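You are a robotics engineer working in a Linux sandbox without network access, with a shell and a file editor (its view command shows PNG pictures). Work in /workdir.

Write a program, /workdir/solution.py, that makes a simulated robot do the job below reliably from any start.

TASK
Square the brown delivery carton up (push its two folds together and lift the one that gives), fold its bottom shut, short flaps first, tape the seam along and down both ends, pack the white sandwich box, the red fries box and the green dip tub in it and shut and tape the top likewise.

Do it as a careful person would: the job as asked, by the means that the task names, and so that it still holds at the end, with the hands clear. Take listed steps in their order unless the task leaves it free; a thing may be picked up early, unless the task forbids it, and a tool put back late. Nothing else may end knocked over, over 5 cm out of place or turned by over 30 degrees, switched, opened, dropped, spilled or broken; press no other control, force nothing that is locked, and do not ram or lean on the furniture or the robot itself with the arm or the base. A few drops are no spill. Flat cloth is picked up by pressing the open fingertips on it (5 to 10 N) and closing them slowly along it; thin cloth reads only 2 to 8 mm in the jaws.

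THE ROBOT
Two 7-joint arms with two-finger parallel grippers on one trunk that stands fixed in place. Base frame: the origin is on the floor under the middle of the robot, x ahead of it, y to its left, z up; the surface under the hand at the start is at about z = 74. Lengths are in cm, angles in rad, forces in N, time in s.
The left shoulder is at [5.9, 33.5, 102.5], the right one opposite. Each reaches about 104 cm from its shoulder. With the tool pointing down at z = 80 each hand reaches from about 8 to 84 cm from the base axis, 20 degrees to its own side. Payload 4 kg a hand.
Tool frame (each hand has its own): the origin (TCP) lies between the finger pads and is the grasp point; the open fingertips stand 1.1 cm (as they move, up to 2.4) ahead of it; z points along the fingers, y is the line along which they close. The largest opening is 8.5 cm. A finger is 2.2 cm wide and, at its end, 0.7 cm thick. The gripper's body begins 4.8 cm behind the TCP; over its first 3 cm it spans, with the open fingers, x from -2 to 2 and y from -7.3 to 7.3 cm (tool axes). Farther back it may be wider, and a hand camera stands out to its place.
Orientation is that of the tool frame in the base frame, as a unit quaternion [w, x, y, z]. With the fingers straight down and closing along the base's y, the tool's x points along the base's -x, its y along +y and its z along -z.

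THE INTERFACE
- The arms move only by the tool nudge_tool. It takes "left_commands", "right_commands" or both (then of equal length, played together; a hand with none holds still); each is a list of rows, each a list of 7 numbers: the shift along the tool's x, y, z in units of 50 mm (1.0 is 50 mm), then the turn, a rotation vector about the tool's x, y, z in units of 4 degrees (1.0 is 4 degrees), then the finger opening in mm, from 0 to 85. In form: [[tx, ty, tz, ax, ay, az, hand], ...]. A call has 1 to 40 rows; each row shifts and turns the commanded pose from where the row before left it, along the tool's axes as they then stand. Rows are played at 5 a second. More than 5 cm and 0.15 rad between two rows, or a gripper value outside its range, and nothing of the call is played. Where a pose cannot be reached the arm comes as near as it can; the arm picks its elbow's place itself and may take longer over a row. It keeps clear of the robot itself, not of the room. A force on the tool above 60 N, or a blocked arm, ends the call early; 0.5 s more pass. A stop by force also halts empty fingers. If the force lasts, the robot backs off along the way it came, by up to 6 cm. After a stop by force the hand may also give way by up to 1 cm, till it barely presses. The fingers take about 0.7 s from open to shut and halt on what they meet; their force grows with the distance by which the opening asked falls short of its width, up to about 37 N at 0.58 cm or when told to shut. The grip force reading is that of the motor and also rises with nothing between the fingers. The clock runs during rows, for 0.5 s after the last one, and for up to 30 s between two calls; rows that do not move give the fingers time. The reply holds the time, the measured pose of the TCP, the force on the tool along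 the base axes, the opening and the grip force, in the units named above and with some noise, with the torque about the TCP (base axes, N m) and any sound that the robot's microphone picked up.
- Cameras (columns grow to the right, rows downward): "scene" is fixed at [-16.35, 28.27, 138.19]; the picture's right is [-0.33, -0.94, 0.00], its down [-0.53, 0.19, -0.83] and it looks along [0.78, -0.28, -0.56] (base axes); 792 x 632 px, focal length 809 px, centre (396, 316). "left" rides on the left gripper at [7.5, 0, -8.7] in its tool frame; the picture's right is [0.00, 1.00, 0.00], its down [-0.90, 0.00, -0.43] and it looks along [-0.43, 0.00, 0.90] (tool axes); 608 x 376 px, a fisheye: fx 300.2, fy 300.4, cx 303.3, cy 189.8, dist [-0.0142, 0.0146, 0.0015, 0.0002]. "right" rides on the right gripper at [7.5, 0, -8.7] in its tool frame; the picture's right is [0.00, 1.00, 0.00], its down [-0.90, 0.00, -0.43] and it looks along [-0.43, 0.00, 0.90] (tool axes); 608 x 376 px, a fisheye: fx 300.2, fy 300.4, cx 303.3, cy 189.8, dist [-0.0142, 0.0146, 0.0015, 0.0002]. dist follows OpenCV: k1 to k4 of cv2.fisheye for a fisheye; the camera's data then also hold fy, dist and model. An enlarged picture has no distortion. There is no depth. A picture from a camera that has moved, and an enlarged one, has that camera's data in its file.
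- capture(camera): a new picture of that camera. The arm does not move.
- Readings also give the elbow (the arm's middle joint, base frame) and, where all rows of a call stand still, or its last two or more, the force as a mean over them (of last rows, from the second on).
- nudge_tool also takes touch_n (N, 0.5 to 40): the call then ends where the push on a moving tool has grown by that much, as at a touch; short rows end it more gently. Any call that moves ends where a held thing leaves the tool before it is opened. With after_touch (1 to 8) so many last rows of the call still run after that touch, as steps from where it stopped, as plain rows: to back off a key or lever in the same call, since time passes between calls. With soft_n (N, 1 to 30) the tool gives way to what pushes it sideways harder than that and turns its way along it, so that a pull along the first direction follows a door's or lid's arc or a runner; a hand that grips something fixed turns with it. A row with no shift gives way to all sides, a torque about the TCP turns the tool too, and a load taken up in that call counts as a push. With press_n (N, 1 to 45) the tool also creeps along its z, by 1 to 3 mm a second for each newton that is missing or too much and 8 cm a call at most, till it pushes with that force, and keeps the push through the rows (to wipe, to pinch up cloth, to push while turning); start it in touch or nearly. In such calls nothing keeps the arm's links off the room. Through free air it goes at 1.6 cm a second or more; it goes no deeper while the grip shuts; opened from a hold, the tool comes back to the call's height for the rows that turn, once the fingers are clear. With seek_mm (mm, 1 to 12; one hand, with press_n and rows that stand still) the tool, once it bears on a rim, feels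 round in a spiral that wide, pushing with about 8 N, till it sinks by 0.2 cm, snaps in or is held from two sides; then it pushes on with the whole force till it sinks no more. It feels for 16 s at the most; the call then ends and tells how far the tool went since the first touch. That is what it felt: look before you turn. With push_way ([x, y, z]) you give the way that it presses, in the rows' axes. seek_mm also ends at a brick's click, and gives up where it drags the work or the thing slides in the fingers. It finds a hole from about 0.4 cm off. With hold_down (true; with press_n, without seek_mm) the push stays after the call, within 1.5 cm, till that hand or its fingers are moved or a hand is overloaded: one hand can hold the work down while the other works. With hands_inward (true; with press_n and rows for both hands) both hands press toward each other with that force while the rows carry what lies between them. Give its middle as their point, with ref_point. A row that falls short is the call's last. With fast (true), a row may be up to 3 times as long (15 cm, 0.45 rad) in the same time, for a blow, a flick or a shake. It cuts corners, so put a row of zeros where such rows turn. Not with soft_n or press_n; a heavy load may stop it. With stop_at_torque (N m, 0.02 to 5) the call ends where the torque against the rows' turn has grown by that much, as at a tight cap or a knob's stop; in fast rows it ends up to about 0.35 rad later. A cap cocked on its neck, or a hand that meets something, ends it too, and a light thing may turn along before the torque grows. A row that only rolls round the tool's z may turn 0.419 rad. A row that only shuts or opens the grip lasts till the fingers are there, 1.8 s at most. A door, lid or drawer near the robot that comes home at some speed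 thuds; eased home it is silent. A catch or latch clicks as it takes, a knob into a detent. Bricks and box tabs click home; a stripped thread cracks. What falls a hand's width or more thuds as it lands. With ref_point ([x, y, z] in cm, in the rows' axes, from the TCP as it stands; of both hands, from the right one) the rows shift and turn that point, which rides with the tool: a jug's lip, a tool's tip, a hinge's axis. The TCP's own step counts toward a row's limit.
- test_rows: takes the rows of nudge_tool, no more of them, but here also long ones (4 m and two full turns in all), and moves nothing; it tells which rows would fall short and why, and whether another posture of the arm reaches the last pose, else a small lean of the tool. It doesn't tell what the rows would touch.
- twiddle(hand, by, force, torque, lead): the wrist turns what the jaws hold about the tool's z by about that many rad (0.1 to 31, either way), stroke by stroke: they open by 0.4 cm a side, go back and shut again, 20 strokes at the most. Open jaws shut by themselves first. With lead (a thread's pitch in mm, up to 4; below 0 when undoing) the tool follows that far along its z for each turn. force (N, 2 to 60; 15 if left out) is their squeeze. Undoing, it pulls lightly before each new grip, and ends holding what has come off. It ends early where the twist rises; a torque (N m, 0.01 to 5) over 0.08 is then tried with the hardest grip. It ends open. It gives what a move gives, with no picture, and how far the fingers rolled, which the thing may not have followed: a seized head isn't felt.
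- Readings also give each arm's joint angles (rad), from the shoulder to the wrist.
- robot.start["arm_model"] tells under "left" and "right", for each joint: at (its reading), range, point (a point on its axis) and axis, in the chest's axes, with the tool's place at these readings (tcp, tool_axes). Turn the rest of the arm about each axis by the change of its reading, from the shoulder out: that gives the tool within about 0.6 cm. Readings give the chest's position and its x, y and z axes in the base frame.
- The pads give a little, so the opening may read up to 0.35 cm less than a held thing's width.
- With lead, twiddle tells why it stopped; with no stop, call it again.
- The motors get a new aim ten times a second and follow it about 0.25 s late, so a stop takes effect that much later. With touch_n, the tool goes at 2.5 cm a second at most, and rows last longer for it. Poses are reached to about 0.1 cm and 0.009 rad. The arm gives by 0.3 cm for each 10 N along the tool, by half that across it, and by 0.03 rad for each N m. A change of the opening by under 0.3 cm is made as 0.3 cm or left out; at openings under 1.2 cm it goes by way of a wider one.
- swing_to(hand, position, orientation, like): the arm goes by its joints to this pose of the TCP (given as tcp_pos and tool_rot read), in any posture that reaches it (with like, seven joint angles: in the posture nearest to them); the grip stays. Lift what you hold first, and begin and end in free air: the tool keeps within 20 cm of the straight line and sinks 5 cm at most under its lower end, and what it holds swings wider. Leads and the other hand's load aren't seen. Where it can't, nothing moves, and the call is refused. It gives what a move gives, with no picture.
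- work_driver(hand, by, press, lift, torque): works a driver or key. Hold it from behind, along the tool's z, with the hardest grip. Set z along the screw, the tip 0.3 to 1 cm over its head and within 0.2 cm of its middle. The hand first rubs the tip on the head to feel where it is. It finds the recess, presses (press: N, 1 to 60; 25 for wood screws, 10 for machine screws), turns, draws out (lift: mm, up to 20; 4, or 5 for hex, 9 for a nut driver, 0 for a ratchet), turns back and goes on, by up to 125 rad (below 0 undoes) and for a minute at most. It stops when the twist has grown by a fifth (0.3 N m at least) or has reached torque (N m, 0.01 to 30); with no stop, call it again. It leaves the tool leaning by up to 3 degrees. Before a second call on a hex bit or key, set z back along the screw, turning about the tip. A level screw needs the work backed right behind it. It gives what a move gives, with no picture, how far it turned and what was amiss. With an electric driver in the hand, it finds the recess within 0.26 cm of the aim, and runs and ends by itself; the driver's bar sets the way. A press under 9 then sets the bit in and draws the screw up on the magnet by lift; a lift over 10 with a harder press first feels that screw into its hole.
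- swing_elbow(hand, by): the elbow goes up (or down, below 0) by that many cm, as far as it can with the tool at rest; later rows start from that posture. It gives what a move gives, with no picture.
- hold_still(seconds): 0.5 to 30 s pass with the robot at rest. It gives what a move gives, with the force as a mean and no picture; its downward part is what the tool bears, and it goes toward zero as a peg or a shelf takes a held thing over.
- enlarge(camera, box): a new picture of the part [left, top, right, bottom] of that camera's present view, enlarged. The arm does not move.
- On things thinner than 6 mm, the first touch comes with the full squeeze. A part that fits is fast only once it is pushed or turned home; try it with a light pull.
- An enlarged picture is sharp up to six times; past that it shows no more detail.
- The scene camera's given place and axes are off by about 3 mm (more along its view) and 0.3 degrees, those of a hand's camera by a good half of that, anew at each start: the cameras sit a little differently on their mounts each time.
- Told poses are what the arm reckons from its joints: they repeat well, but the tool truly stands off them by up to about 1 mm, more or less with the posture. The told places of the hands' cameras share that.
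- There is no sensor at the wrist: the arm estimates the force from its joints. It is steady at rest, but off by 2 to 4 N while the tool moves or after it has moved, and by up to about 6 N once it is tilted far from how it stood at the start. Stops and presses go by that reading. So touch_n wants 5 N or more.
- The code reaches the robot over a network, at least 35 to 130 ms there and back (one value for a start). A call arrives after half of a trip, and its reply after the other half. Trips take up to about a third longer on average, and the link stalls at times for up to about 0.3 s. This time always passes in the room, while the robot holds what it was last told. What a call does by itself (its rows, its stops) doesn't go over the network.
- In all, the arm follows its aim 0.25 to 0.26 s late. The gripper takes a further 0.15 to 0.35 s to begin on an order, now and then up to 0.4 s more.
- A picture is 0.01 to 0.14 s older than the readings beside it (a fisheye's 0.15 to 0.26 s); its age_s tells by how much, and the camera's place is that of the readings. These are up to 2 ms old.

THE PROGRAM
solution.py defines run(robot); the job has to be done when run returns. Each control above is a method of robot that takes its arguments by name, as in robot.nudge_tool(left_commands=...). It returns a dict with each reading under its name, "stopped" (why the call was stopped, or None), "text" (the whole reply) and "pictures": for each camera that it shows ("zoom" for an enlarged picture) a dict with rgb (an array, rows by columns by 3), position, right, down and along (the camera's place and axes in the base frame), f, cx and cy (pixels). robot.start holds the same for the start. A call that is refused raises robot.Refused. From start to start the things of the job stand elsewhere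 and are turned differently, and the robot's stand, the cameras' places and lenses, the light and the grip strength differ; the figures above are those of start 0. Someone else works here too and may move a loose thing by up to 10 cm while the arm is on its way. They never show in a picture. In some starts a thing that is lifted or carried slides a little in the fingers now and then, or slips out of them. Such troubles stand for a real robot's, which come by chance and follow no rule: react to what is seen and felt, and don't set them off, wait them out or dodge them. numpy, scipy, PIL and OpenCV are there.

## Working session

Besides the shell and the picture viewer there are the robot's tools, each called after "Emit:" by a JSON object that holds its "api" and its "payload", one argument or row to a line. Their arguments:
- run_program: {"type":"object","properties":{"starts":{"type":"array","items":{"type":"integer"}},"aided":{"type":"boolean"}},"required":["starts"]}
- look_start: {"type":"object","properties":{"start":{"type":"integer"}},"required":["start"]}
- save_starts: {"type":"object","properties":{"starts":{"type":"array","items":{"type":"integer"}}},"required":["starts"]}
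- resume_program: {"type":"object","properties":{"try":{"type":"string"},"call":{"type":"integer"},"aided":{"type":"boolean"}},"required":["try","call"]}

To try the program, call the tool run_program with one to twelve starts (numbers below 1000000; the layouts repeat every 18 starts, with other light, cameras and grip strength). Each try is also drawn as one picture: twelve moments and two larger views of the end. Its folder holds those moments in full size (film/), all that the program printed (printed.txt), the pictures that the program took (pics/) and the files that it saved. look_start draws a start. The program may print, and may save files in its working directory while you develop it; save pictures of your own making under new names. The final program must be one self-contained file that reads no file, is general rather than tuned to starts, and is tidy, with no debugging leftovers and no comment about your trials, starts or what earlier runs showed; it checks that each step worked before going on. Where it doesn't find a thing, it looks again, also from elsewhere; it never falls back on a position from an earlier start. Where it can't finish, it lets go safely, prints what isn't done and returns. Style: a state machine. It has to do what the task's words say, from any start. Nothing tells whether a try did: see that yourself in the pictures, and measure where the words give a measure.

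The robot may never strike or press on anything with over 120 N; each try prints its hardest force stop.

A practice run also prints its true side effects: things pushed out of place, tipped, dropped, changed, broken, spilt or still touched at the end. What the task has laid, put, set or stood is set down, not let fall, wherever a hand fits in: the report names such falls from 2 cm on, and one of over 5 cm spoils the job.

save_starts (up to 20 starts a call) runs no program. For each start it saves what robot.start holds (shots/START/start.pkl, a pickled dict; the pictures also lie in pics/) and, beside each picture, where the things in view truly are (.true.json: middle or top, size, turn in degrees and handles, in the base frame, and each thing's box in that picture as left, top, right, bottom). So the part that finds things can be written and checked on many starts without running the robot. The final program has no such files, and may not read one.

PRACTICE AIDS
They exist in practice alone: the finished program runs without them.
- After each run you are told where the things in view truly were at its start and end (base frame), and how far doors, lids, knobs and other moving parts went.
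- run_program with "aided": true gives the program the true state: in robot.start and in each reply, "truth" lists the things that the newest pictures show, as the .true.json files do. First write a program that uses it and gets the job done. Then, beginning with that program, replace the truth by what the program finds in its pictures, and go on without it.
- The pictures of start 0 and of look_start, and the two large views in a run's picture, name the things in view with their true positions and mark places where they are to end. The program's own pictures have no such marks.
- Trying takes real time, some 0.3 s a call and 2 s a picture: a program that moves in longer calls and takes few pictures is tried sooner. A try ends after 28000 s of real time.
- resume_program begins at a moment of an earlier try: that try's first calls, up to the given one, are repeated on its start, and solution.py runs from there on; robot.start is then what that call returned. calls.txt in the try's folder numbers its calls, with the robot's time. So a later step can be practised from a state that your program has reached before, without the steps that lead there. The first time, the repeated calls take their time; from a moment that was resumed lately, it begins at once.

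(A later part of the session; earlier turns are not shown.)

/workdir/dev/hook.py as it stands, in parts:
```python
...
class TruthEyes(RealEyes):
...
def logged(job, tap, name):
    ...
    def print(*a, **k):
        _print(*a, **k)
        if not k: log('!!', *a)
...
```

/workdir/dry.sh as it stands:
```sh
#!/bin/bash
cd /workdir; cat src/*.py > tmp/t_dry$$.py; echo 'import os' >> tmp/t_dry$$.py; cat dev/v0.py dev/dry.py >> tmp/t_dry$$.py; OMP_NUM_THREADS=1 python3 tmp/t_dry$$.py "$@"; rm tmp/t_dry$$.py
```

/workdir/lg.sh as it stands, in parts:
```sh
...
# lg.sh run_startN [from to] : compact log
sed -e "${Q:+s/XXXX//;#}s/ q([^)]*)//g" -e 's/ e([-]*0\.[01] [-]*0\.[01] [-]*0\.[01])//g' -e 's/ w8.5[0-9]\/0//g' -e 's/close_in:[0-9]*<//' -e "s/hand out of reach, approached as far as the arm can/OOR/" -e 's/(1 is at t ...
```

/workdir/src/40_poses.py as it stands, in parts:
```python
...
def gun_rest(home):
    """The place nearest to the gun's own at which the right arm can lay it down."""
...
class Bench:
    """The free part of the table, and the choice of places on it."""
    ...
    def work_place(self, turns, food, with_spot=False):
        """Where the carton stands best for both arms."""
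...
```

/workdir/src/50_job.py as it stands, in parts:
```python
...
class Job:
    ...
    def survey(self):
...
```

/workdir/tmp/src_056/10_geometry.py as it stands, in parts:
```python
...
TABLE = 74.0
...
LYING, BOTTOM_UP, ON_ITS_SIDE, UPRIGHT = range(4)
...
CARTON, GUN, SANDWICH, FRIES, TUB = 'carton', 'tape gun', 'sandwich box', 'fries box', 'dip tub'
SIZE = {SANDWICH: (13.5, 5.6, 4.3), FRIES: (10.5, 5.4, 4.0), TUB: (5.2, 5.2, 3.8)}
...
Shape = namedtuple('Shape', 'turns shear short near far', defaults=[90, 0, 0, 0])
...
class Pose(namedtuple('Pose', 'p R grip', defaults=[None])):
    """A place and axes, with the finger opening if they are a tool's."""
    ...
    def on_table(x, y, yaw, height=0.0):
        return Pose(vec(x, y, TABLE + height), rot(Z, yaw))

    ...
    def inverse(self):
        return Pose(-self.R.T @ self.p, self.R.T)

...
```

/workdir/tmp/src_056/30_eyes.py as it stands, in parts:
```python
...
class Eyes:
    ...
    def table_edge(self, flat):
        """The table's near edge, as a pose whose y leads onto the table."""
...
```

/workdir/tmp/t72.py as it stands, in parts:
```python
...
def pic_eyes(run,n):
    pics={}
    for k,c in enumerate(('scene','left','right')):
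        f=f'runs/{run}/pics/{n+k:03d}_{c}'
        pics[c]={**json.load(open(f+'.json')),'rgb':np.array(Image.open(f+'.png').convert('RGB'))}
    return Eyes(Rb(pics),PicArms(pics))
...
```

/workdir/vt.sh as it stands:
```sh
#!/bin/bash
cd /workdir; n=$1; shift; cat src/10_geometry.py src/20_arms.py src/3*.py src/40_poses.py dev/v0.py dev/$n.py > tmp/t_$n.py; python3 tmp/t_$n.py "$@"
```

```bash
cd /workdir && cat build.sh; cat dev/hook.py; cat dev/exp20.py; tail -25 runs/056_start315/calls.txt | tr '\n' ';'
```

```text
#!/bin/bash
# build.sh            -> final solution.py
# build.sh stub|log [extra.py] [025_start4:123 ...] [stop=inspect,pack] -> with dev hook (resumable at these state entries)
cd /workdir
python3 - "$@" <<'P'
import sys,glob,json,pickle
a=sys.argv[1:]
parts=[open(f).read().rstrip('\n') for f in sorted(glob.glob('src/*.py'))]
s='\n\n\n'.join(parts)+'\n'
if a:
    am=pickle.load(open('shots/0/start.pkl','rb'))['arm_model']; res={}
    for x in a[1:]:
        if ':' in x:
            run,n=x.split(':'); T={l.split()[0]:float(l.split()[1]) for l in open(f'runs/{run}/calls.txt') if l[0].isdigit()}
            res[T[n]]=json.load(open(f'runs/{run}/states.json'))[n]
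    stop=[y for x in a if x.startswith('stop=') for y in x[5:].split(',')]
    s+=f"STUB={a[0]=='stub'}\nRESUME={res}\nSTOP_AT={stop}\nARM_MODEL={am}\n"+open('dev/hook.py').read()
    for f in a[1:]:
        if f.endswith('.py'): s+=open(f).read()
open('solution.py','w').write(s); compile(s,'solution.py','exec'); print(len(s.splitlines()),'lines')
P

# ======================================================================================== dev hook
import json, pickle, sys, time, traceback
np.set_printoptions(precision=2, suppress=True, linewidth=200)
LOGF = open('log.txt', 'w')
def log(*a):
    print(*a, file=LOGF); LOGF.flush()
_print = print
def f3(v, n=1): return '(' + ' '.join(f'{x:.{n}f}' for x in v) + ')'
TN = {SANDWICH: 'white sandwich box', FRIES: 'red fries box', TUB: 'green dip tub', GUN: 'red tape gun'}

class Tap:
    """wraps the robot: logs each call, keeps the truth"""
    def __init__(s, robot):
        s.r = robot; s.start = robot.start; s.Refused = robot.Refused; s.truth = {}; s.n = 0; s.job = None; s.fresh = set(); s.inhand = {}; s.seen = {}
        s.take(robot.start); s.last = robot.start
    def take(s, r):
        if 'left_tcp_pos' in r: s.fresh = set()
        for t in r.get('truth', []) or []:
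            k = t['name'].replace('brown delivery carton', 'C'); s.truth[k] = t; s.fresh.add(k)
        if 'left_tcp_pos' in r: s.last = r
    def where(s):
        f = sys._getframe(2); out = []
        while f:
            if isinstance(f.f_locals.get('self'), (Job, Roller)) and f.f_code.co_name not in ('lead', 'go', 'run', '<lambda>', 'state', '__init__'):
                out.append(f'{f.f_code.co_name}:{f.f_lineno - JOB0}')
            f = f.f_back
        return '<'.join(out[:2])
    def brief(s):
        o = ''
        for k, t in s.truth.items():
            if 'now' in t and abs(t['now']) > 1.5 and 'back wall' not in k and 'right wall' not in k:
                if 'bottom' in k and s.job and s.job.shape.turns > 1 and abs(t['now'] - 90) < 2: continue
                o += f" {''.join(w[0] if w != 'back' else 'K' for w in k.split()[1:])}={t['now']:.0f}"
        tb = true_box(s)
        if tb and s.job and s.job.box:
            o += f" d{f3(s.job.box.local(tb.p)[:2])} {wrap(tb.yaw - s.job.box.yaw):.0f} t{s.truth['C'].get('tilt')}"
        if s.job:
            for h, thing in s.job.arms.carrying.items():
                if thing and TN[thing] in s.fresh:
                    w, x, y, z = s.last[h + '_tool_rot']; P = Pose(np.array(s.last[h + '_tcp_pos']), Rotation.from_quat([x, y, z, w]).as_matrix())
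                    o += f" in{f3(P.local(np.array(s.truth[TN[thing]]['centre'])))}"
        return o
    def slide(s):
        for n, k in TN.items():
            if k in s.fresh and s.job:
                c = np.array(s.truth[k]['centre']); was = s.seen.get(k)
                if was is None or np.linalg.norm(c - was) > .6:
                    s.seen[k] = c
                    if was is not None and n not in s.job.arms.carrying.values(): log(f"   MOVED {n} {f3(was)} -> {f3(c)} yaw {s.truth[k]['yaw']} tilt {s.truth[k]['tilt']}")
        for h, thing in s.job.arms.carrying.items() if s.job else ():
            if not thing: s.inhand.pop(h, None)
            elif TN[thing] in s.fresh:
                w, x, y, z = s.last[h + '_tool_rot']; P = Pose(np.array(s.last[h + '_tcp_pos']), Rotation.from_quat([x, y, z, w]).as_matrix())
                now = P.local(np.array(s.truth[TN[thing]]['centre'])); was = s.inhand.get(h)
                if was is None or np.linalg.norm(now - was) > .4:
                    s.inhand[h] = now
                    if was is not None: log(f'   SLIDE {thing} {f3(was)} -> {f3(now)}')
                    if STUB: record(s.job.eyes, 'hand', {h: s.capture(camera=h)['pictures'][h]}, name=thing, inhand=now)
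    def __getattr__(s, name):
        def call(**kw):
            s.n += 1
            try: r = getattr(s.r, name)(**kw)
            except s.Refused as e:
                log(f'[{s.n}] {s.where()} REFUSED {name} {e}'); s.n -= 1; raise
            s.take(r)
            if name in ('capture', 'enlarge', 'test_rows'): return r
            o = f"[{s.n}] {r['time_s']:.0f}s {s.where()}" + ('' if name == 'nudge_tool' else ' ' + name)
            B = s.job.box if s.job and s.job.box else Pose(vec(0, 0, 0), np.eye(3))
            for h in HANDS:
                if h + '_commands' in kw or kw.get('hand') == h:
                    p = np.array(r[h + '_tcp_pos']); aim = s.job.arms.aim[h]
                    o += f" |{h[0]} p{f3(B.local(p))} e{f3((p - aim.p) @ B.R)} F{f3(np.array(r[h + '_ft_force']) @ B.R, 0)}"
                    if s.job.arms.carrying[h] == GUN and s.where().split(':')[0] in ('land', 'roll', 'lift', 'cut_tape', 'tape', ''):
                        w, x, y, z = r[h + '_tool_rot']; G = Pose(p, Rotation.from_quat([x, y, z, w]).as_matrix()) @ s.job.arms.held[h].inverse()
                        o += f" ROL{f3(B.local(G.point(ROLLER)) - s.job.deck * Z, 2)} M{f3(np.array(r[h + '_moment']) @ B.R, 2)}"
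                    if r[h + '_width'] > .05: o += f" w{r[h + '_width']:.2f}/{r[h + '_finger_force']:.0f}"
                    o += ' q' + f3(r[h + '_joint angles'])
                    if kw.get('like'): o += ' like' + f3(np.array(r[h + '_joint angles']) - kw['like'])
            if r.get('stopped'): o += ' STOP ' + str(r['stopped'])[:150]
            extra = [l[:150] for l in r['text'].split('\n') if not l.startswith(('time_s', 'left_', 'right_', 'chest', 'left joints', 'right joints', 'stop'))]
            b = s.brief()
            log(o + (' ' + str(extra) if extra else '') + (' =>' + b if b != getattr(s, 'lastb', None) else '')); s.lastb = b
            s.slide()
            return r
        return call

def true_box(tap):
    t = tap.truth
    if 'C' not in t: return None
    c = t['C']
    if 'C left wall' in t and 'C right wall' in t and t['C left wall']['now'] > 70 and c['tilt'] > 20:
        l, r = np.array(t['C left wall']['centre']), np.array(t['C right wall']['centre'])
        yaw = heading(r - l); 
        if c['tilt'] > 80 and c['tilt'] < 100 and abs(wrap(c['yaw'] - yaw, 180)) < 8: yaw += wrap(c['yaw'] - yaw, 180)
        return Pose.on_table(*((l + r) / 2)[:2], yaw)
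    return Pose.on_table(*c['centre'][:2], c['yaw'])
def true_shape(tap):
    t = tap.truth; c = t['C']
    lw = t['C left wall']['now'] if 'C left wall' in t else 2
    z = c['centre'][2] - TABLE
    turns = LYING if z < 2.5 else UPRIGHT if z < 8 else BOTTOM_UP if z < 15.5 else ON_ITS_SIDE
    end = 'bottom' if turns == BOTTOM_UP else 'top'
    g = lambda n: t.get(f'C {n} {end} flap', {}).get('now', 0)
    near, far = ('front', 'back') if turns == BOTTOM_UP else ('back', 'front')
    return Shape(turns, lw, min(g('left'), g('right')), g(near), g(far))
def true_thing(tap, name):
    t = tap.truth.get(TN[name])
    if not t: return None
    if name == GUN:
        if 45 < t['tilt'] < 135: return None
        return Pose.on_table(*t['centre'][:2], t['yaw'], GUN_HEIGHT) @ Pose(0 * X, rot(X, 180 * (t['tilt'] > 90))) @ Pose(vec(3.65, .9, 0), np.eye(3))
    return Pose.on_table(*t['centre'][:2], t['yaw'], t['foot_top_z'][0] - TABLE)

RECORDS = []
def record(eyes, kind, pics, **kw):
    tap = eyes.robot; out = {}
    for cam, p in pics.items():
        out[cam] = {k: v for k, v in p.items() if k != 'rgb'}
        out[cam]['png'] = cv2.imencode('.png', np.ascontiguousarray(p['rgb']), [cv2.IMWRITE_PNG_COMPRESSION, 1])[1]
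    plain = lambda v: ('Pose', v.p, v.R) if isinstance(v, Pose) else ('Shape', *v) if isinstance(v, Shape) else [plain(x) for x in v] if isinstance(v, (list, tuple)) else v
    rec = dict(kind=kind, n=tap.n, where=tap.where(), pics=out, truth=dict(tap.truth), fresh=set(tap.fresh), carrying=dict(eyes.arms.carrying), held=plain([eyes.arms.held[h] for h in HANDS]),
               reading={k: v for k, v in tap.last.items() if k not in ('pictures', 'truth')}, **{k: plain(v) for k, v in kw.items()})
    pickle.dump(rec, open(f'look_{tap.n:04d}_{kind}.pkl', 'wb'))

RealEyes = Eyes
_best_fit = best_fit; AG = []
def best_fit(*a):
    r = _best_fit(*a); AG.append(agreement(a[0], a[1], r)); return r
class CamTap:
    def __init__(s, tap): s.tap = tap; s.pics = {}
    def capture(s, camera):
        r = s.tap.capture(camera=camera); s.pics[camera] = r['pictures'][camera]; return r
    def __getattr__(s, n): return getattr(s.tap, n)
class TruthEyes(RealEyes):
    """real vision, checked against the truth; with STUB the truth is used"""
    def __init__(s, robot, arms):
        RealEyes.__init__(s, CamTap(robot), arms)
    def both(s, kind, real, truth, period=360, **kw):
        AG.clear(); t0 = time.process_time()
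        try: seen = real()
        except Exception:
            if not STUB: raise
            log(traceback.format_exc()); seen = None
        record(s, kind, {c: s.robot.pics[c] for c in s.views}, **kw)
        t = truth() if s.robot.truth and ('C' in s.robot.truth or kind in ('gun', 'food', 'down')) else None
        o = f'   see {kind} {kw.get("name", "")}'
        if isinstance(seen, Pose): o += f' {f3(seen.p[:2])} {seen.yaw:.0f}' + (f' err{f3(t.local(seen.p)[:2])} {wrap(seen.yaw - t.yaw, period):.1f}' if t else '')
        else: o += f' {tuple(seen) if isinstance(seen, Shape) else seen}' + (' WRONG ' + str(t) if t and seen != t else '')
        log(o, f3(AG[-1], 2) if AG else '', f'{time.process_time() - t0:.1f}s')
        return t if STUB and t else seen
    def survey(s):
        out = RealEyes.survey(s); record(s, 'survey', s.robot.pics)
        log('   survey', {k: (f3(v.p[:2]), round(v.yaw)) for k, v in out.items()})
        if STUB:
            out.update({n: true_thing(s.robot, n) for n in SIZE}); out[CARTON] = true_box(s.robot)
            out.setdefault(GUN, Pose.on_table(95, -25, 45, 3))
        return out
    def carton(s, guess, shape):
        return s.both('carton', lambda: RealEyes.carton(s, guess, shape), lambda: true_box(s.robot), guess=guess, shape=shape)
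    def likeliest(s, box, shapes):
        def truth():
            t = true_shape(s.robot)
            return min(shapes, key=lambda x: 1000 * abs(x.turns - t.turns) + sum(abs(a - b) for a, b in zip(x[1:], t[1:])))
        got = []
        def real():
            got.extend(RealEyes.likeliest(s, box, shapes)); return got[0]
        shape = s.both('likeliest', real, truth, guess=box, shapes=list(shapes))
        return shape, true_box(s.robot) if STUB else got[1]
    def stance(s, box, before):
        got = []
        def real():
            got.extend(RealEyes.stance(s, box, before)); return got[0]
        shape = s.both('stance', real, lambda: Shape(true_shape(s.robot).turns), guess=box, shape=before)
        return shape, got[1]
    def taped(s, box, deck):
        return s.both('taped', lambda: RealEyes.taped(s, box, deck), lambda: True, guess=box, deck=deck)
    def gun(s, guess):
        r = s.both('gun', lambda: RealEyes.gun(s, guess), lambda: true_thing(s.robot, GUN) if TN[GUN] in s.robot.fresh else None, guess=guess)
        return r if r and r.R[2, 2] > .5 else None
    def fallen_gun(s, guess):
        r = RealEyes.fallen_gun(s, guess); record(s, 'fallen', {c: s.robot.pics[c] for c in s.views}, guess=guess); t = s.robot.truth.get(TN[GUN])
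        log('   see fallen', r and f"{f3(r.point(vec(-3.65, -.9, 0)))} {r.yaw:.0f} face {f3(r.R[:, 2])}", t and f"true {t['centre']} {t['yaw']} tilt {t['tilt']} {TN[GUN] in s.robot.fresh}")
        return r
    def overturned_gun(s, guess):
        r = s.both('down', lambda: RealEyes.overturned_gun(s, guess), lambda: true_thing(s.robot, GUN) if TN[GUN] in s.robot.fresh else None, guess=guess)
        return r if r and face_down(r) else None
    def food(s, name, guess):
        def truth():
            g = true_thing(s.robot, name)
            return g._replace(R=guess.R) if name == TUB else g @ Pose(0 * X, rot(Z, 180)) if abs(wrap(g.yaw - guess.yaw)) > 90 else g
        r = s.both('food', lambda: RealEyes.food(s, name, guess), truth, 180, guess=guess, name=name)
        for n in SIZE if s.robot.truth and 'locate' in s.robot.where() else ():
            t = s.robot.truth.get(TN[n]); b = true_box(s.robot)
            if t and TN[n] in s.robot.fresh: log('   inside', n, f3(b.local(np.array(t['centre']))), f"{wrap(t['yaw'] - b.yaw, 180):.0f}", t['tilt'])
        return r

def enc(v):
    if isinstance(v, Pose): return {'~P': [v.p.tolist(), v.R.tolist(), None if v.grip is None else float(v.grip)]}
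    if isinstance(v, Shape): return {'~S': [float(x) if isinstance(x, float) else int(x) for x in v]}
    if isinstance(v, Bench): return {'~B': enc(vars(v))}
    if isinstance(v, set): return {'~s': list(v)}
    if isinstance(v, dict): return {k: enc(x) for k, x in v.items()}
    if isinstance(v, np.generic): return v.item()
    return v
def dec(v):
    if not isinstance(v, dict): return v
    if '~P' in v: return Pose(np.array(v['~P'][0]), np.array(v['~P'][1]), v['~P'][2])
    if '~S' in v: return Shape(*v['~S'])
    if '~s' in v: return set(v['~s'])
    if '~B' in v:
        b = Bench.__new__(Bench); vars(b).update(dec(v['~B'])); return b
    return {k: dec(x) for k, x in v.items()}
STATES = {}
def logged(job, tap, name):
    real = getattr(Job, name)
    def state(self):
        if sys._getframe(1).f_code.co_name == 'run':
            STATES[tap.n] = dict(state=name, job=enc({k: v for k, v in vars(job).items() if k not in ('robot', 'arms', 'eyes', 'setbacks', 'interrupted')}),
                                 arms=enc({k: getattr(job.arms, k) for k in ('aim', 'carrying', 'held')}), truth=tap.truth.copy())
            json.dump(STATES, open('states.json', 'w')); log(f'>> {name} at call {tap.n}')
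            if name in STOP_AT: return None
        return real(self)
    state.__name__ = name
    setattr(Job, name, state)
def resume(job, tap, robot):
    st = RESUME[min(RESUME, key=lambda t: abs(t - robot.start['time_s']))]
    tap.truth = {**st['truth'], **tap.truth}
    vars(job).update(dec(st['job'])); vars(job.arms).update(dec(st['arms']))
    if not hasattr(job.bench, 'gun'): job.bench.gun = job.gun_home or job.gun
    if 'experiment' in globals(): return experiment(job, tap)
    job.run(getattr(job, st['state']))

JOB0 = Roller.__init__.__code__.co_firstlineno - 6
def run(robot):
    global print, Eyes
    tap = Tap(robot)
    def print(*a, **k):
        _print(*a, **k)
        if not k: log('!!', *a)
    Eyes = TruthEyes
    if 'arm_model' not in robot.start: tap.start = {**tap.hold_still(seconds=0.5), 'arm_model': ARM_MODEL}
    job = Job(tap); tap.job = job
    try:
        for name in ('square', 'turn', 'fold_short', 'fold_long', 'fetch_gun', 'tape', 'return_gun', 'inspect', 'pack', 'finish', 'make_room', 'check_square', 'draw_in', 'locate_gun', 'push_gun', 'overturn_gun', 'locate_food', 'put_in', 'pass_on', 'slide_food', 'slide_gun', 'lift_gun', 'locate_carton'): logged(job, tap, name)
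        if RESUME: resume(job, tap, robot)
        else: job.run(job.survey)
    except Exception:
        log(traceback.format_exc()); raise

# drop the gun at several moments, get it back, then tape
DROPS = []; Job.STEPS = 200
_tape = Job.tape
def tape(self):
    arms = self.arms
    if not DROPS:
        rng = np.random.default_rng(int(abs(self.robot.start['right_tcp_pos'][0]) * 100))
        DROPS.extend([None, int(rng.choice([8, 9])), 4, int(rng.choice([6, 7]))])
    if DROPS[-1] is None or arms.reading['time_s'] > 680: return _tape(self)
    self.setbacks.clear()
    k = DROPS.pop()
    way = upending(arms.aim['right'], self.box @ self.roller(self.COURSE[0])[0], self.room)
    way += [self.box @ p for p in self.roller((19, -32, -TAIL), (20, 0, 5))]
    arms.move(right=way[:k + 1])
    place = arms.pose('right') @ arms.held['right'].inverse()
    self.release('right'); arms.wait(1)
    log(f'DROP {k} hub{f3(place.p)} local{f3(self.box.local(place.p))} edge {self.bench.edge.local(place.p)[1]:.0f}')
    raise Slip(GUN, place)
_locate = Job.locate_gun
def locate_gun(self):
    try: return _locate(self)
    finally:
        t = self.robot.truth.get(TN[GUN]); c = np.array(t['centre'])
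        log(f"LIES {f3(c)} tilt {t['tilt']} local{f3(self.box.local(c)[:2], 0)} edge {self.bench.edge.local(c)[1]:.0f} far {np.linalg.norm((c - SHOULDER['right'])[:2]):.0f} off {wrap(t['yaw'] - heading(c - SHOULDER['right'])):.0f} {'' if TN[GUN] in self.robot.fresh else 'stale'} turn {gun_turn(self.gun, self.room, self.bench.edge)}")
        if self.arms.reading['time_s'] > 950 or self.setbacks['locate_gun', 1, 3] > 1: raise SystemExit
_inspect = Job.inspect
def inspect(self):
    nxt = _inspect(self); log('TAPED'); raise SystemExit
Job.tape, Job.locate_gun, Job.inspect = tape, locate_gun, inspect
_run = run
def run(robot):
    try: _run(robot)
    except SystemExit: pass
285 595.6 s nudge_tool;286 598.5 s nudge_tool;287 598.6 s capture;288 598.9 s capture;289 599.1 s capture;290 603.9 s nudge_tool;291 607.4 s nudge_tool;292 607.4 s capture;293 607.6 s capture;294 607.8 s capture;295 611.7 s nudge_tool;296 614.6 s nudge_tool;297 616.6 s nudge_tool;298 617.8 s nudge_tool;299 619.5 s nudge_tool;300 621.3 s nudge_tool;301 623.0 s nudge_tool;302 624.0 s nudge_tool;303 624.0 s capture;304 624.4 s capture;305 624.6 s capture;306 629.0 s nudge_tool;307 629.1 s capture;308 629.3 s capture;309 629.5 s capture;
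```

```bash
cd /workdir && cat > dev/v74.py <<'EOF'
out={}
for run in sys.argv[1:]:
    e=pic_eyes(run,1); f=e.survey(); f['edge']=e.table_edge(f[CARTON])
    out[run]={k:(float(v.p[0]),float(v.p[1]),float(v.yaw),float(v.p[2]-TABLE)) for k,v in f.items()}
print('SEEN =',out)
EOF
./vt.sh v74 056_start321 056_start315 055_start303 > dev/exp21.py; cat >> dev/exp21.py <<'EOF'
RESUME = {1: None}
def resume(job, tap, robot):
    t = robot.start['time_s']
    f = {k: Pose.on_table(*v) for k, v in SEEN['056_start315' if t > 550 else '056_start321' if t > 290 else '055_start303'].items()}
    job.food = {n: f[n] for n in SIZE}; job.bench = Bench(f[CARTON], f['edge'], f[GUN], job.food); job.gun_home = f[GUN]
    logged(job, tap, 'make_way')
    if t > 550:
        job.box = job.work = Pose.on_table(61.2, -22.9, -67); job.shape = Shape(UPRIGHT); job.taped = {BOTTOM_UP}; job.gun = gun_rest(f[GUN])
        job.packed = {SANDWICH: job.box.inverse() @ Pose.on_table(58.3, -16.1, 16, .8), FRIES: job.box.inverse() @ Pose.on_table(59.8, -23.2, 23, .8)}
        job.food = {TUB: Pose.on_table(73.8, -17.9, 29)}
        job.run(job.locate_food)
    else:
        job.box = job.work = job.bench.work_place(BOTTOM_UP, job.food); job.shape = Shape(BOTTOM_UP, short=77, near=38, far=38)
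        job.gun = Pose.on_table(74, -34.7, 0, 3); STOP_AT.append('turn')
        job.run(job.locate_gun)
EOF
./build.sh log dev/exp21.py stop=fetch_gunx
```

```text
2377 lines
```

Emit:
{"api": "resume_program", "payload": {
  "try": "056_start321",
  "call": 137,
  "aided": true
}}

```text
start 321: the program ran to its end; ended at 566 s after 114 calls; force stops 0; side effects: none; picture: runs/057_start321/film.png
truly, at the start (base frame, cm): brown delivery carton middle [68.5, -17.5, 74.2], turned -90.0 degrees; white sandwich box middle [83.1, 7.1, 77.3], turned -122.0 degrees; brown delivery carton inside top [64.0, -17.5, 82.8], turned -90.0 degrees; red fries box middle [75.3, 12.5, 77.2], turned -127.0 degrees; green dip tub middle [67.9, 17.6, 77.1], turned -124.0 degrees; brown delivery carton back bottom flap middle [59.1, -34.5, 75.2], turned to 0.0 degrees (shut 90.0, open 0.0); brown delivery carton front bottom flap middle [59.1, -17.5, 74.2], turned to 0.0 degrees (shut 90.0, open 0.0); black order board middle [75.7, 12.2, 74.6], turned -124.0 degrees; brown delivery carton left bottom flap middle [59.5, -14.0, 74.9], turned to 0.0 degrees (shut 90.0, open 0.0); brown delivery carton right bottom flap middle [59.5, -38.0, 74.5], turned to -0.0 degrees (shut 90.0, open 0.0); brown delivery carton back wall middle [68.5, -34.5, 75.2], turned to 178.0 degrees (shut 90.0, open 0.0); brown delivery carton left wall middle [68.5, -14.0, 74.9], turned to 2.0 degrees (shut 90.0, open 0.0); brown delivery carton right wall middle [68.5, -38.0, 74.5], turned to 2.0 degrees (shut 90.0, open 0.0); brown delivery carton back top flap middle [77.9, -34.5, 75.2], turned to 0.0 degrees (shut 90.0, open 0.0)
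truly, at the end (base frame, cm): brown delivery carton middle [57.7, -16.7, 87.6], turned -66.0 degrees; white sandwich box middle [83.1, 7.1, 77.3], turned -122.0 degrees; brown delivery carton inside top [65.6, -13.2, 92.1], turned -66.0 degrees; red fries box middle [75.3, 12.5, 77.2], turned -127.0 degrees; green dip tub middle [67.9, 17.6, 77.1], turned -124.0 degrees; brown delivery carton left wall middle [60.6, -2.0, 87.6], turned to 89.9 degrees (shut 90.0, open 0.0); brown delivery carton left bottom flap middle [62.4, -6.0, 92.3], turned to 90.0 degrees (shut 90.0, open 0.0); brown delivery carton right bottom flap middle [68.8, -20.3, 92.3], turned to 90.0 degrees (shut 90.0, open 0.0); brown delivery carton right wall middle [70.6, -24.3, 87.6], turned to 89.9 degrees (shut 90.0, open 0.0); brown delivery carton front bottom flap middle [61.6, -14.9, 92.7], turned to 90.2 degrees (shut 90.0, open 0.0); brown delivery carton left top flap middle [60.6, -2.0, 78.7], turned to -0.0 degrees (shut 90.0, open 0.0); brown delivery carton back bottom flap middle [69.6, -11.4, 92.7], turned to 90.3 degrees (shut 90.0, open 0.0); brown delivery carton right top flap middle [70.6, -24.3, 78.7], turned to 0.1 degrees (shut 90.0, open 0.0); brown delivery carton back wall middle [73.5, -9.6, 87.6], turned to 90.1 degrees (shut 90.0, open 0.0); brown delivery carton front top flap middle [57.6, -16.7, 78.3], turned to -1.0 degrees (shut 90.0, open 0.0); black order board middle [75.7, 12.2, 74.6], turned -124.0 degrees
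truly, parts that move: brown delivery carton back bottom flap turns from 90 (shut) to 0 (open) degrees: 0 at the start, 0 to 90.3 on the way, 90.3 at the end; brown delivery carton front bottom flap turns from 90 (shut) to 0 (open) degrees: 0 at the start, 0 to 90.3 on the way, 90.2 at the end; brown delivery carton left bottom flap turns from 90 (shut) to 0 (open) degrees: 0 at the start, 0 to 130.3 on the way, 90 at the end; brown delivery carton right bottom flap turns from 90 (shut) to 0 (open) degrees: -0 at the start, -0 to 126.4 on the way, 90 at the end; brown delivery carton back wall turns from 90 (shut) to 0 (open) degrees: 178 at the start, 45 to 178 on the way, 90.1 at the end; brown delivery carton left wall turns from 90 (shut) to 0 (open) degrees: 2 at the start, 2 to 135 on the way, 89.9 at the end; brown delivery carton right wall turns from 90 (shut) to 0 (open) degrees: 2 at the start, 2 to 135 on the way, 89.9 at the end; brown delivery carton back top flap turns from 90 (shut) to 0 (open) degrees: 0 at the start, -0.4 to 1.2 on the way, 0.5 at the end
```

```bash
cd /workdir; grep -a -v "^\[" runs/057_start321/log.txt | cut -c1-200 | head -50; grep -a "^\[" runs/057_start321/log.txt | head -40 | sed 's/ q([^)]*)//g' | cut -c1-170
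```

```text
>> locate_gun at call 0
   see fallen (91.8 -42.3 77.0) 105 face (0.0 0.0 1.0) None
>> slide_gun at call 4
   MOVED tape gun (91.7 -42.2 76.9) -> (83.3 -42.2 76.9) yaw 114.0 tilt 0
>> locate_gun at call 12
   see fallen (83.3 -42.2 77.0) 113 face (0.0 0.0 1.0) true [83.3, -42.2, 76.9] 114.0 tilt 0 True
>> slide_gun at call 16
   MOVED tape gun (83.3 -42.2 76.9) -> (75.3 -45.0 76.9) yaw 123.0 tilt 0
>> locate_gun at call 21
   see fallen (75.5 -45.1 77.0) 121 face (0.0 0.0 1.0) true [75.3, -45.0, 76.9] 123.0 tilt 0 True
>> push_gun at call 25
   MOVED tape gun (75.3 -45.0 76.9) -> (70.9 -46.8 76.9) yaw 74.0 tilt 0
   MOVED tape gun (70.9 -46.8 76.9) -> (69.2 -46.6 76.9) yaw 58.0 tilt 0
>> locate_gun at call 31
   see fallen (69.3 -46.5 77.0) 58 face (0.0 0.0 1.0) true [69.2, -46.6, 76.9] 58.0 tilt 0 True
>> fetch_gun at call 35
   see gun  (70.5 -43.0) 58 err(0.1 -0.1) -0.4 (0.92 0.95 11410.20) 0.7s
>> tape at call 45
   see carton  (65.5 -13.5) -66 err(0.3 0.2) 0.0 (0.95 0.70 44577.40) 1.3s
   SLIDE tape gun (-3.8 1.8 4.1) -> (-4.4 1.7 4.5)
>> return_gun at call 98
   see gun  (77.4 -58.1) -1 err(0.3 -0.0) -0.4 (0.95 1.00 10625.00) 0.8s
>> inspect at call 107
   see likeliest  (1, 90, 90, 90, 90)  0.8s
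   see taped  True  0.1s
>> turn at call 114
[1] 301s look_around:170<locate_gun:481 |r p(15.7 -12.9 36.0) e(5.9 -1.3 -0.0) F(-1 1 -0) w8.52/0 => lbf=90 Kbf=89 fbf=89 lw=90 rbf=90 d(-1.5 0.9) -1 t90
[5] 314s stand_by:212<slide:200 |l p(-72.9 -2.2 31.0) e(-65.0 -3.5 0.4) F(1 1 1) w8.52/0
[6] 315s slide:201<slide_gun:502 swing_to |r p(16.5 -11.1 42.2) e(0.9 1.8 6.1) F(-1 -1 -0) w8.52/0 like(0.0 -0.0 0.0 0.0 -0.0 -0.0 0.0)
[7] 319s slide:201<slide_gun:502 swing_to |r p(29.8 14.4 27.2) e(13.3 25.5 -14.9) F(-1 -0 1) w8.52/0 like(0.0 -0.0 0.0 0.0 -0.0 -0.0 0.0)
[8] 320s slide:201<slide_gun:502 swing_to |r p(33.2 14.4 13.0) e(3.3 -0.0 -14.2) F(-1 1 -0) w8.52/0 like(0.0 -0.0 0.1 0.0 -0.1 -0.0 0.0)
[9] 322s slide:201<slide_gun:502 |r p(33.2 14.3 13.1) e(0.0 -0.0 0.0) F(-1 1 -1)
[10] 327s slide:202<slide_gun:502 |r p(33.2 14.3 7.9) e(-0.0 -0.0 -5.2) F(-2 0 1) STOP stopped in row 21 (right hand): the force on the tool changed by as much as was ask
[11] 332s slide:205<slide_gun:502 |r p(29.0 5.1 10.6) e(-4.2 -9.2 2.7) F(-1 1 -2)
[12] 334s rise:139<slide:206 |r p(29.0 5.1 18.0) e(0.0 -0.1 7.4) F(-2 1 -1)
[13] 337s look_around:170<locate_gun:481 |r p(22.3 -9.5 36.0) e(-6.6 -14.8 18.0) F(-1 1 -0) w8.52/0
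[17] 349s stand_by:212<slide:200 |l p(-72.9 -2.4 30.9) e(-0.0 -0.2 -0.0) F(1 2 -1) w8.52/0
[18] 352s slide:201<slide_gun:502 |r p(29.1 7.2 13.1) e(6.8 16.7 -22.9) F(-1 2 -1)
[19] 357s slide:202<slide_gun:502 |r p(29.0 7.2 8.0) e(-0.1 -0.0 -5.1) F(-1 1 0) STOP stopped in row 21 (right hand): the force on the tool changed by as much as was aske
[20] 362s slide:205<slide_gun:502 |r p(28.1 -2.8 10.6) e(-0.9 -10.0 2.5) F(0 1 -2)
[21] 364s rise:139<slide:206 |r p(28.2 -2.9 17.8) e(0.0 -0.1 7.1) F(1 1 -2)
[22] 367s look_around:170<locate_gun:481 |r p(21.9 -18.5 35.8) e(-6.2 -15.8 17.8) F(-1 1 -2) w8.52/0
[26] 375s stand_by:212<push_gun:514 |l p(-72.8 -2.5 31.0) e(0.1 -0.1 0.1) F(1 1 -0) w8.52/0
[27] 378s push_gun:515 |r p(38.9 5.3 13.6) e(17.0 23.8 -22.2) F(-1 1 -1)
[28] 383s lower:465<push_gun:516 |r p(38.7 5.4 4.7) e(-0.2 0.1 -8.9) F(-1 1 0)
[29] 391s push_gun:517 |r p(41.9 -12.1 4.9) e(3.0 -17.4 0.3) F(0 1 -2)
[30] 394s push_gun:517 |r p(39.6 -16.5 4.8) e(-2.4 -4.3 0.0) F(0 0 -3)
[31] 396s rise:139<push_gun:518 |r p(39.6 -16.4 18.0) e(-0.2 0.0 13.1) F(0 1 -4)
[32] 400s look_around:170<locate_gun:481 |r p(22.1 -17.2 36.0) e(-17.7 -0.7 18.0) F(-1 2 -1) w8.52/0
[36] 407s fetch_gun:455 swing_to |l p(-47.9 11.8 31.0) e(24.9 14.3 0.0) F(0 1 1) w8.52/0 like(0.0 -0.0 0.1 0.0 -0.0 0.0 0.0)
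[37] 410s fetch_gun:455 swing_to |l p(-5.5 -0.1 32.5) e(42.4 -11.9 1.5) F(-0 2 -0) w8.52/0 like(-0.0 0.0 -0.0 -0.0 0.0 0.0 -0.0)
[38] 411s fetch_gun:455 |l p(-5.5 -0.0 32.6) e(-0.0 0.1 0.0) F(-0 2 -0) w8.04/0
[39] 417s close_in:158<fetch_gun:456 |r p(35.0 -13.1 10.0) e(12.9 4.1 -26.0) F(-2 1 -2) w5.52/0
[43] 422s lower:465<take_handle:469 |r p(35.1 -13.2 3.0) e(0.0 -0.1 -7.0) F(-1 1 -1) w5.52/0
[44] 424s take_handle:470<fetch_gun:458 |r p(35.0 -13.2 3.0) e(-0.0 -0.0 0.0) F(-2 1 0) w2.20/43
[45] 425s fetch_gun:460 |r p(35.1 -13.2 6.0) e(0.0 -0.0 3.0) F(-0 1 -5) w2.20/42 => lbf=90 Kbf=89 fbf=89 lw=90 rbf=90 d(-1.5 0.9) -1 t90 in(-3.8 1.8 4.1)
[46] 430s tape:548 |r p(29.5 0.1 33.2) e(-5.5 13.2 27.2) F(-0 1 -5) ROL(22.84 0.11 -4.66) M(0.01 -0.15 -0.03) w2.20/43 => lbf=90 Kbf=89 fbf=89 lw=90 rbf=90 d(-1.5 0.9) -1
[47] 434s close_in:158<find_carton:218 |l p(-5.5 -0.0 32.6) e(0.0 0.0 -0.0) F(-0 3 0) w8.04/0 => lbf=90 Kbf=89 fbf=89 lw=90 rbf=90 d(-1.5 0.9) -1 t90 in(-3.9 1.7 4.0)
[50] 437s tape:551 |l p(-5.5 0.0 27.6) e(-1.3 1.2 -5.0) F(-0 2 1) w8.04/0 => lbf=90 Kbf=89 fbf=89 lw=90 rbf=90 d(-0.3 -0.2) -0 t90 in(-3.9 1.7 4.0)
[51] 439s tape:552 |l p(-5.4 0.0 20.7) e(0.1 0.0 -6.9) F(-0 2 2) w8.04/0
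[52] 442s tape:553 |l p(-5.1 0.2 20.3) e(0.4 0.2 -0.3) F(-2 2 23) w8.20/10 => lbf=90 Kbf=90 fbf=90 lw=90 rbf=90 ftf=-4 d(-0.3 0.5) -0 t90 in(-3.9 1.7 4.0)
[53] 444s tape:555 |r p(28.6 -0.1 29.4) e(-2.2 0.5 -3.8) F(-0 1 -5) ROL(15.52 -0.06 -4.66) M(0.09 -0.27 0.19) w2.20/43 => lbf=90 Kbf=90 fbf=90 lw=90 rbf=90 ftf=-3 d(-0.3 
[54] 445s land:25<tape:556 |r p(27.6 -0.0 29.4) e(-1.1 0.0 0.0) F(-2 1 -6) ROL(14.53 -0.01 -4.67) M(0.23 -0.22 -0.09) w2.20/43
[55] 447s land:25<tape:556 |r p(27.4 -0.0 29.4) e(-0.3 0.0 0.0) F(-0 2 -6) ROL(14.28 -0.04 -4.68) M(-0.02 -0.17 0.27) w2.20/43
[56] 448s land:25<tape:556 |r p(27.1 -0.0 29.4) e(-0.3 0.0 0.0) F(-0 1 -5) ROL(14.03 -0.01 -4.66) M(-0.01 -0.22 0.18) w2.20/43 => lbf=90 Kbf=90 fbf=90 lw=90 rbf=90 ftf=-3
[57] 449s land:25<tape:556 |r p(26.9 -0.0 29.4) e(-0.3 0.0 -0.0) F(0 1 -5) ROL(13.81 -0.03 -4.70) M(0.10 -0.21 0.23) w2.20/43 => lbf=90 Kbf=90 fbf=90 lw=90 rbf=90 ftf=-3 
```

```bash
cd /workdir && ./build.sh && diff tmp/solution_056.py solution.py | grep '^>' | cut -c1-170; awk 'length>150' solution.py | wc -l; (./dry.sh 0 9 > tmp/d1.txt 2>&1 &); ./dry.sh 15 16 > tmp/d2.txt 2>&1; while pgrep -f t_dry >/dev/null; do sleep 1; done; cut -c1-160 tmp/d1.txt tmp/d2.txt; cp solution.py tmp/solution_058.py; rm -rf tmp/src_058; cp -r src tmp/src_058
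```

```text
2108 lines
> def footprint(half_x, half_y):
>     return np.array([vec(half_x * i, half_y * j, 0) for i, j in product((-1, 0, 1), repeat=2)])
> 
> 
>         self.leeway = 0.0   # by which the leaflet is known to stand farther back than reckoned
>         return np.maximum.reduce([0.55 * z - 0.83 * behind + self.leeway, z - 27, np.abs(x - 9) - 24])
> 
>     def allow_for(self, balls):
>         """The leaflet stands behind a thing that has come to rest in front of it."""
>         self.leeway = 0.0
>         self.leeway = excess(np.max(balls[:, 3] - 1.5 - self.leaflet(balls[:, :3])))
>             return np.min([self.room(at(point)) for point in middle + footprint(half_x, half_y)], 0)
>         best = max(self.SPOTS, key=lambda spot: min(self.room(box.point(spot + footprint(2.8, 6.8))).min(), 4) - 0.02 * abs(spot[1]))
>     def sidings(self, box, food):
>         """Places to which the upright carton can be carried without meeting anything, the nearest first."""
>         middle = (MIDDLE[UPRIGHT] + 2) * Z
>         hands = {'left': turner(middle, 15, 5), 'right': pivot(middle + 4 * Z, 45, 5)}
>         things = np.vstack([placed(thing_balls(name), place)[:, :3] for name, place in food.items()])
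>         for x, y, turn in sorted(product(range(-20, 21, 5), range(-15, 1, 3), (0, -15, 15)), key=lambda step: np.linalg.norm(step * vec(1, 1, 0.4))):
>             place = box @ Pose(vec(x, y, 0), rot(Z, turn))
>             corners = place.point(footprint(HALF_LENGTH, HALF_WIDTH))
>             gaps = [outside(box.toward(place, share).local(things), HALF_LENGTH, HALF_WIDTH).min() for share in np.linspace(0, 1, 6)]
>             if (np.hypot(x, y) > 4.5 and self.edge.local(corners)[:, 1].min() > -3 and self.off_board(corners).min() > 1
>                     and self.leaflet(corners).min() > 0 and outside(self.gun.local(corners) + 4 * X, 15, 7).min() > 7
>                     and min(gaps) > min(gaps[0], 4) - 0.3 and all(FOLDED + 3 < stretch(hand, place @ hands[hand]) < REACH - 1 for hand in HANDS)):
>                 yield place
> 
>         self.bench = self.work = self.siding = self.gun = self.gun_home = self.interrupted = None
>     def off_carton(self, points, box=None):
>         beyond = np.abs((box or self.box).local(points) - (corners.max(0) + corners.min(0)) / 2) - np.ptp(corners, axis=0) / 2
>     def room(self, points, box=None):
>         """How far points are from the leaflet and from the carton, where it is or at another place."""
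>         return np.minimum(self.off_carton(points, box), self.bench.leaflet(points))
>         """Slide a thing by a fingertip on its top, the shortest free way to a place that is handy. Tells that place, or None."""
>                 ways = {hand: way for hand in hands if (way := sliding(hand, top, shift, self.room))}
>             return None
>         """Carry the carton to where it is worked on if it is not there. Tells whether it had to."""
>         goal = self.siding or self.work
>         distance, angle = self.box.gap(goal)
>             self.carry(goal, 0)
>         return seen if seen and self.off_carton(seen.p[None])[0] > 1 and self.bench.edge.local(seen.p)[1] > -1 else None
>         self.bench.allow_for(placed(thing_balls(GUN), gun))
>         slid = self.slide(GUN, self.gun, ['right'], lambda place: gun_turn(place, self.room, self.bench.edge) is not None)
>         if not slid:
>             raise Trouble('the tape gun lies where no hand gets at it')
>         self.gun = slid
>             self.packed[name], self.siding = self.box.inverse() @ self.food.pop(name), None
>         slid = self.slide(name, self.food[name], HANDS, lambda place: any(self.grip(hand, name, {**self.food, name: place}) for hand in HANDS))
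>         if not slid:
>             return self.make_way
>         self.food[name] = slid
> 
>     def make_way(self):
>         """Choose a place for the carton at which it no longer keeps the hands from the next piece of food."""
>         name = next(iter(self.food))
> 
>         def handy(box):
>             def grip(hand, packing=False):
>                 return choose_grip(hand, name, self.food, box, lambda points: self.room(points, box) - 0.7, packing)
> 
>             return grip('right', True) or self.bench.room(self.bench.spot(box).point(footprint(6.8, 2.8))).min() > 0 and any(map(grip, HANDS))
> 
>         self.siding = next(filter(handy, self.bench.sidings(self.box, self.food)), None)
>         if not self.siding:
>             raise Trouble(f'the {name} lies where no hand gets at it')
>         return self.pack
0
== 0  up [36.  5. 12.] 1.9 up [36.  3. 12.] 2.0The carton is packed and taped.
  726s swings 38 115s cpu 15 fold_long l lim 0.1; set_down<return_gun r risk 18.1
== 9  up [ 38. -11.  12.] 2.7 up [ 36. -10.  12.] 2.0The carton is packed and taped.
  819s swings 45 157s cpu 17 watch<check_square l swingrisk 1.2; set_down<return_gun r risk 18.1
== 15  up [36. -8. 12.] 1.8 up [36. -8. 12.] 1.6The carton is packed and taped.
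  809s swings 42 140s cpu 16 watch<check_square l swingrisk 1.5; fetch_gun r strain 0.2; lower<take_handle r sing 0.1; tape r sing 0.2; return_gun r sing 0.2; s
== 16  draw 19.0 12 up [35.  7. 12.] 1.2 up [36.  5. 12.] 2.0The carton is packed and taped.
  790s swings 39 139s cpu 16 set_down<return_gun r risk 18.1; stand_by<pick l CAB 0.7
```

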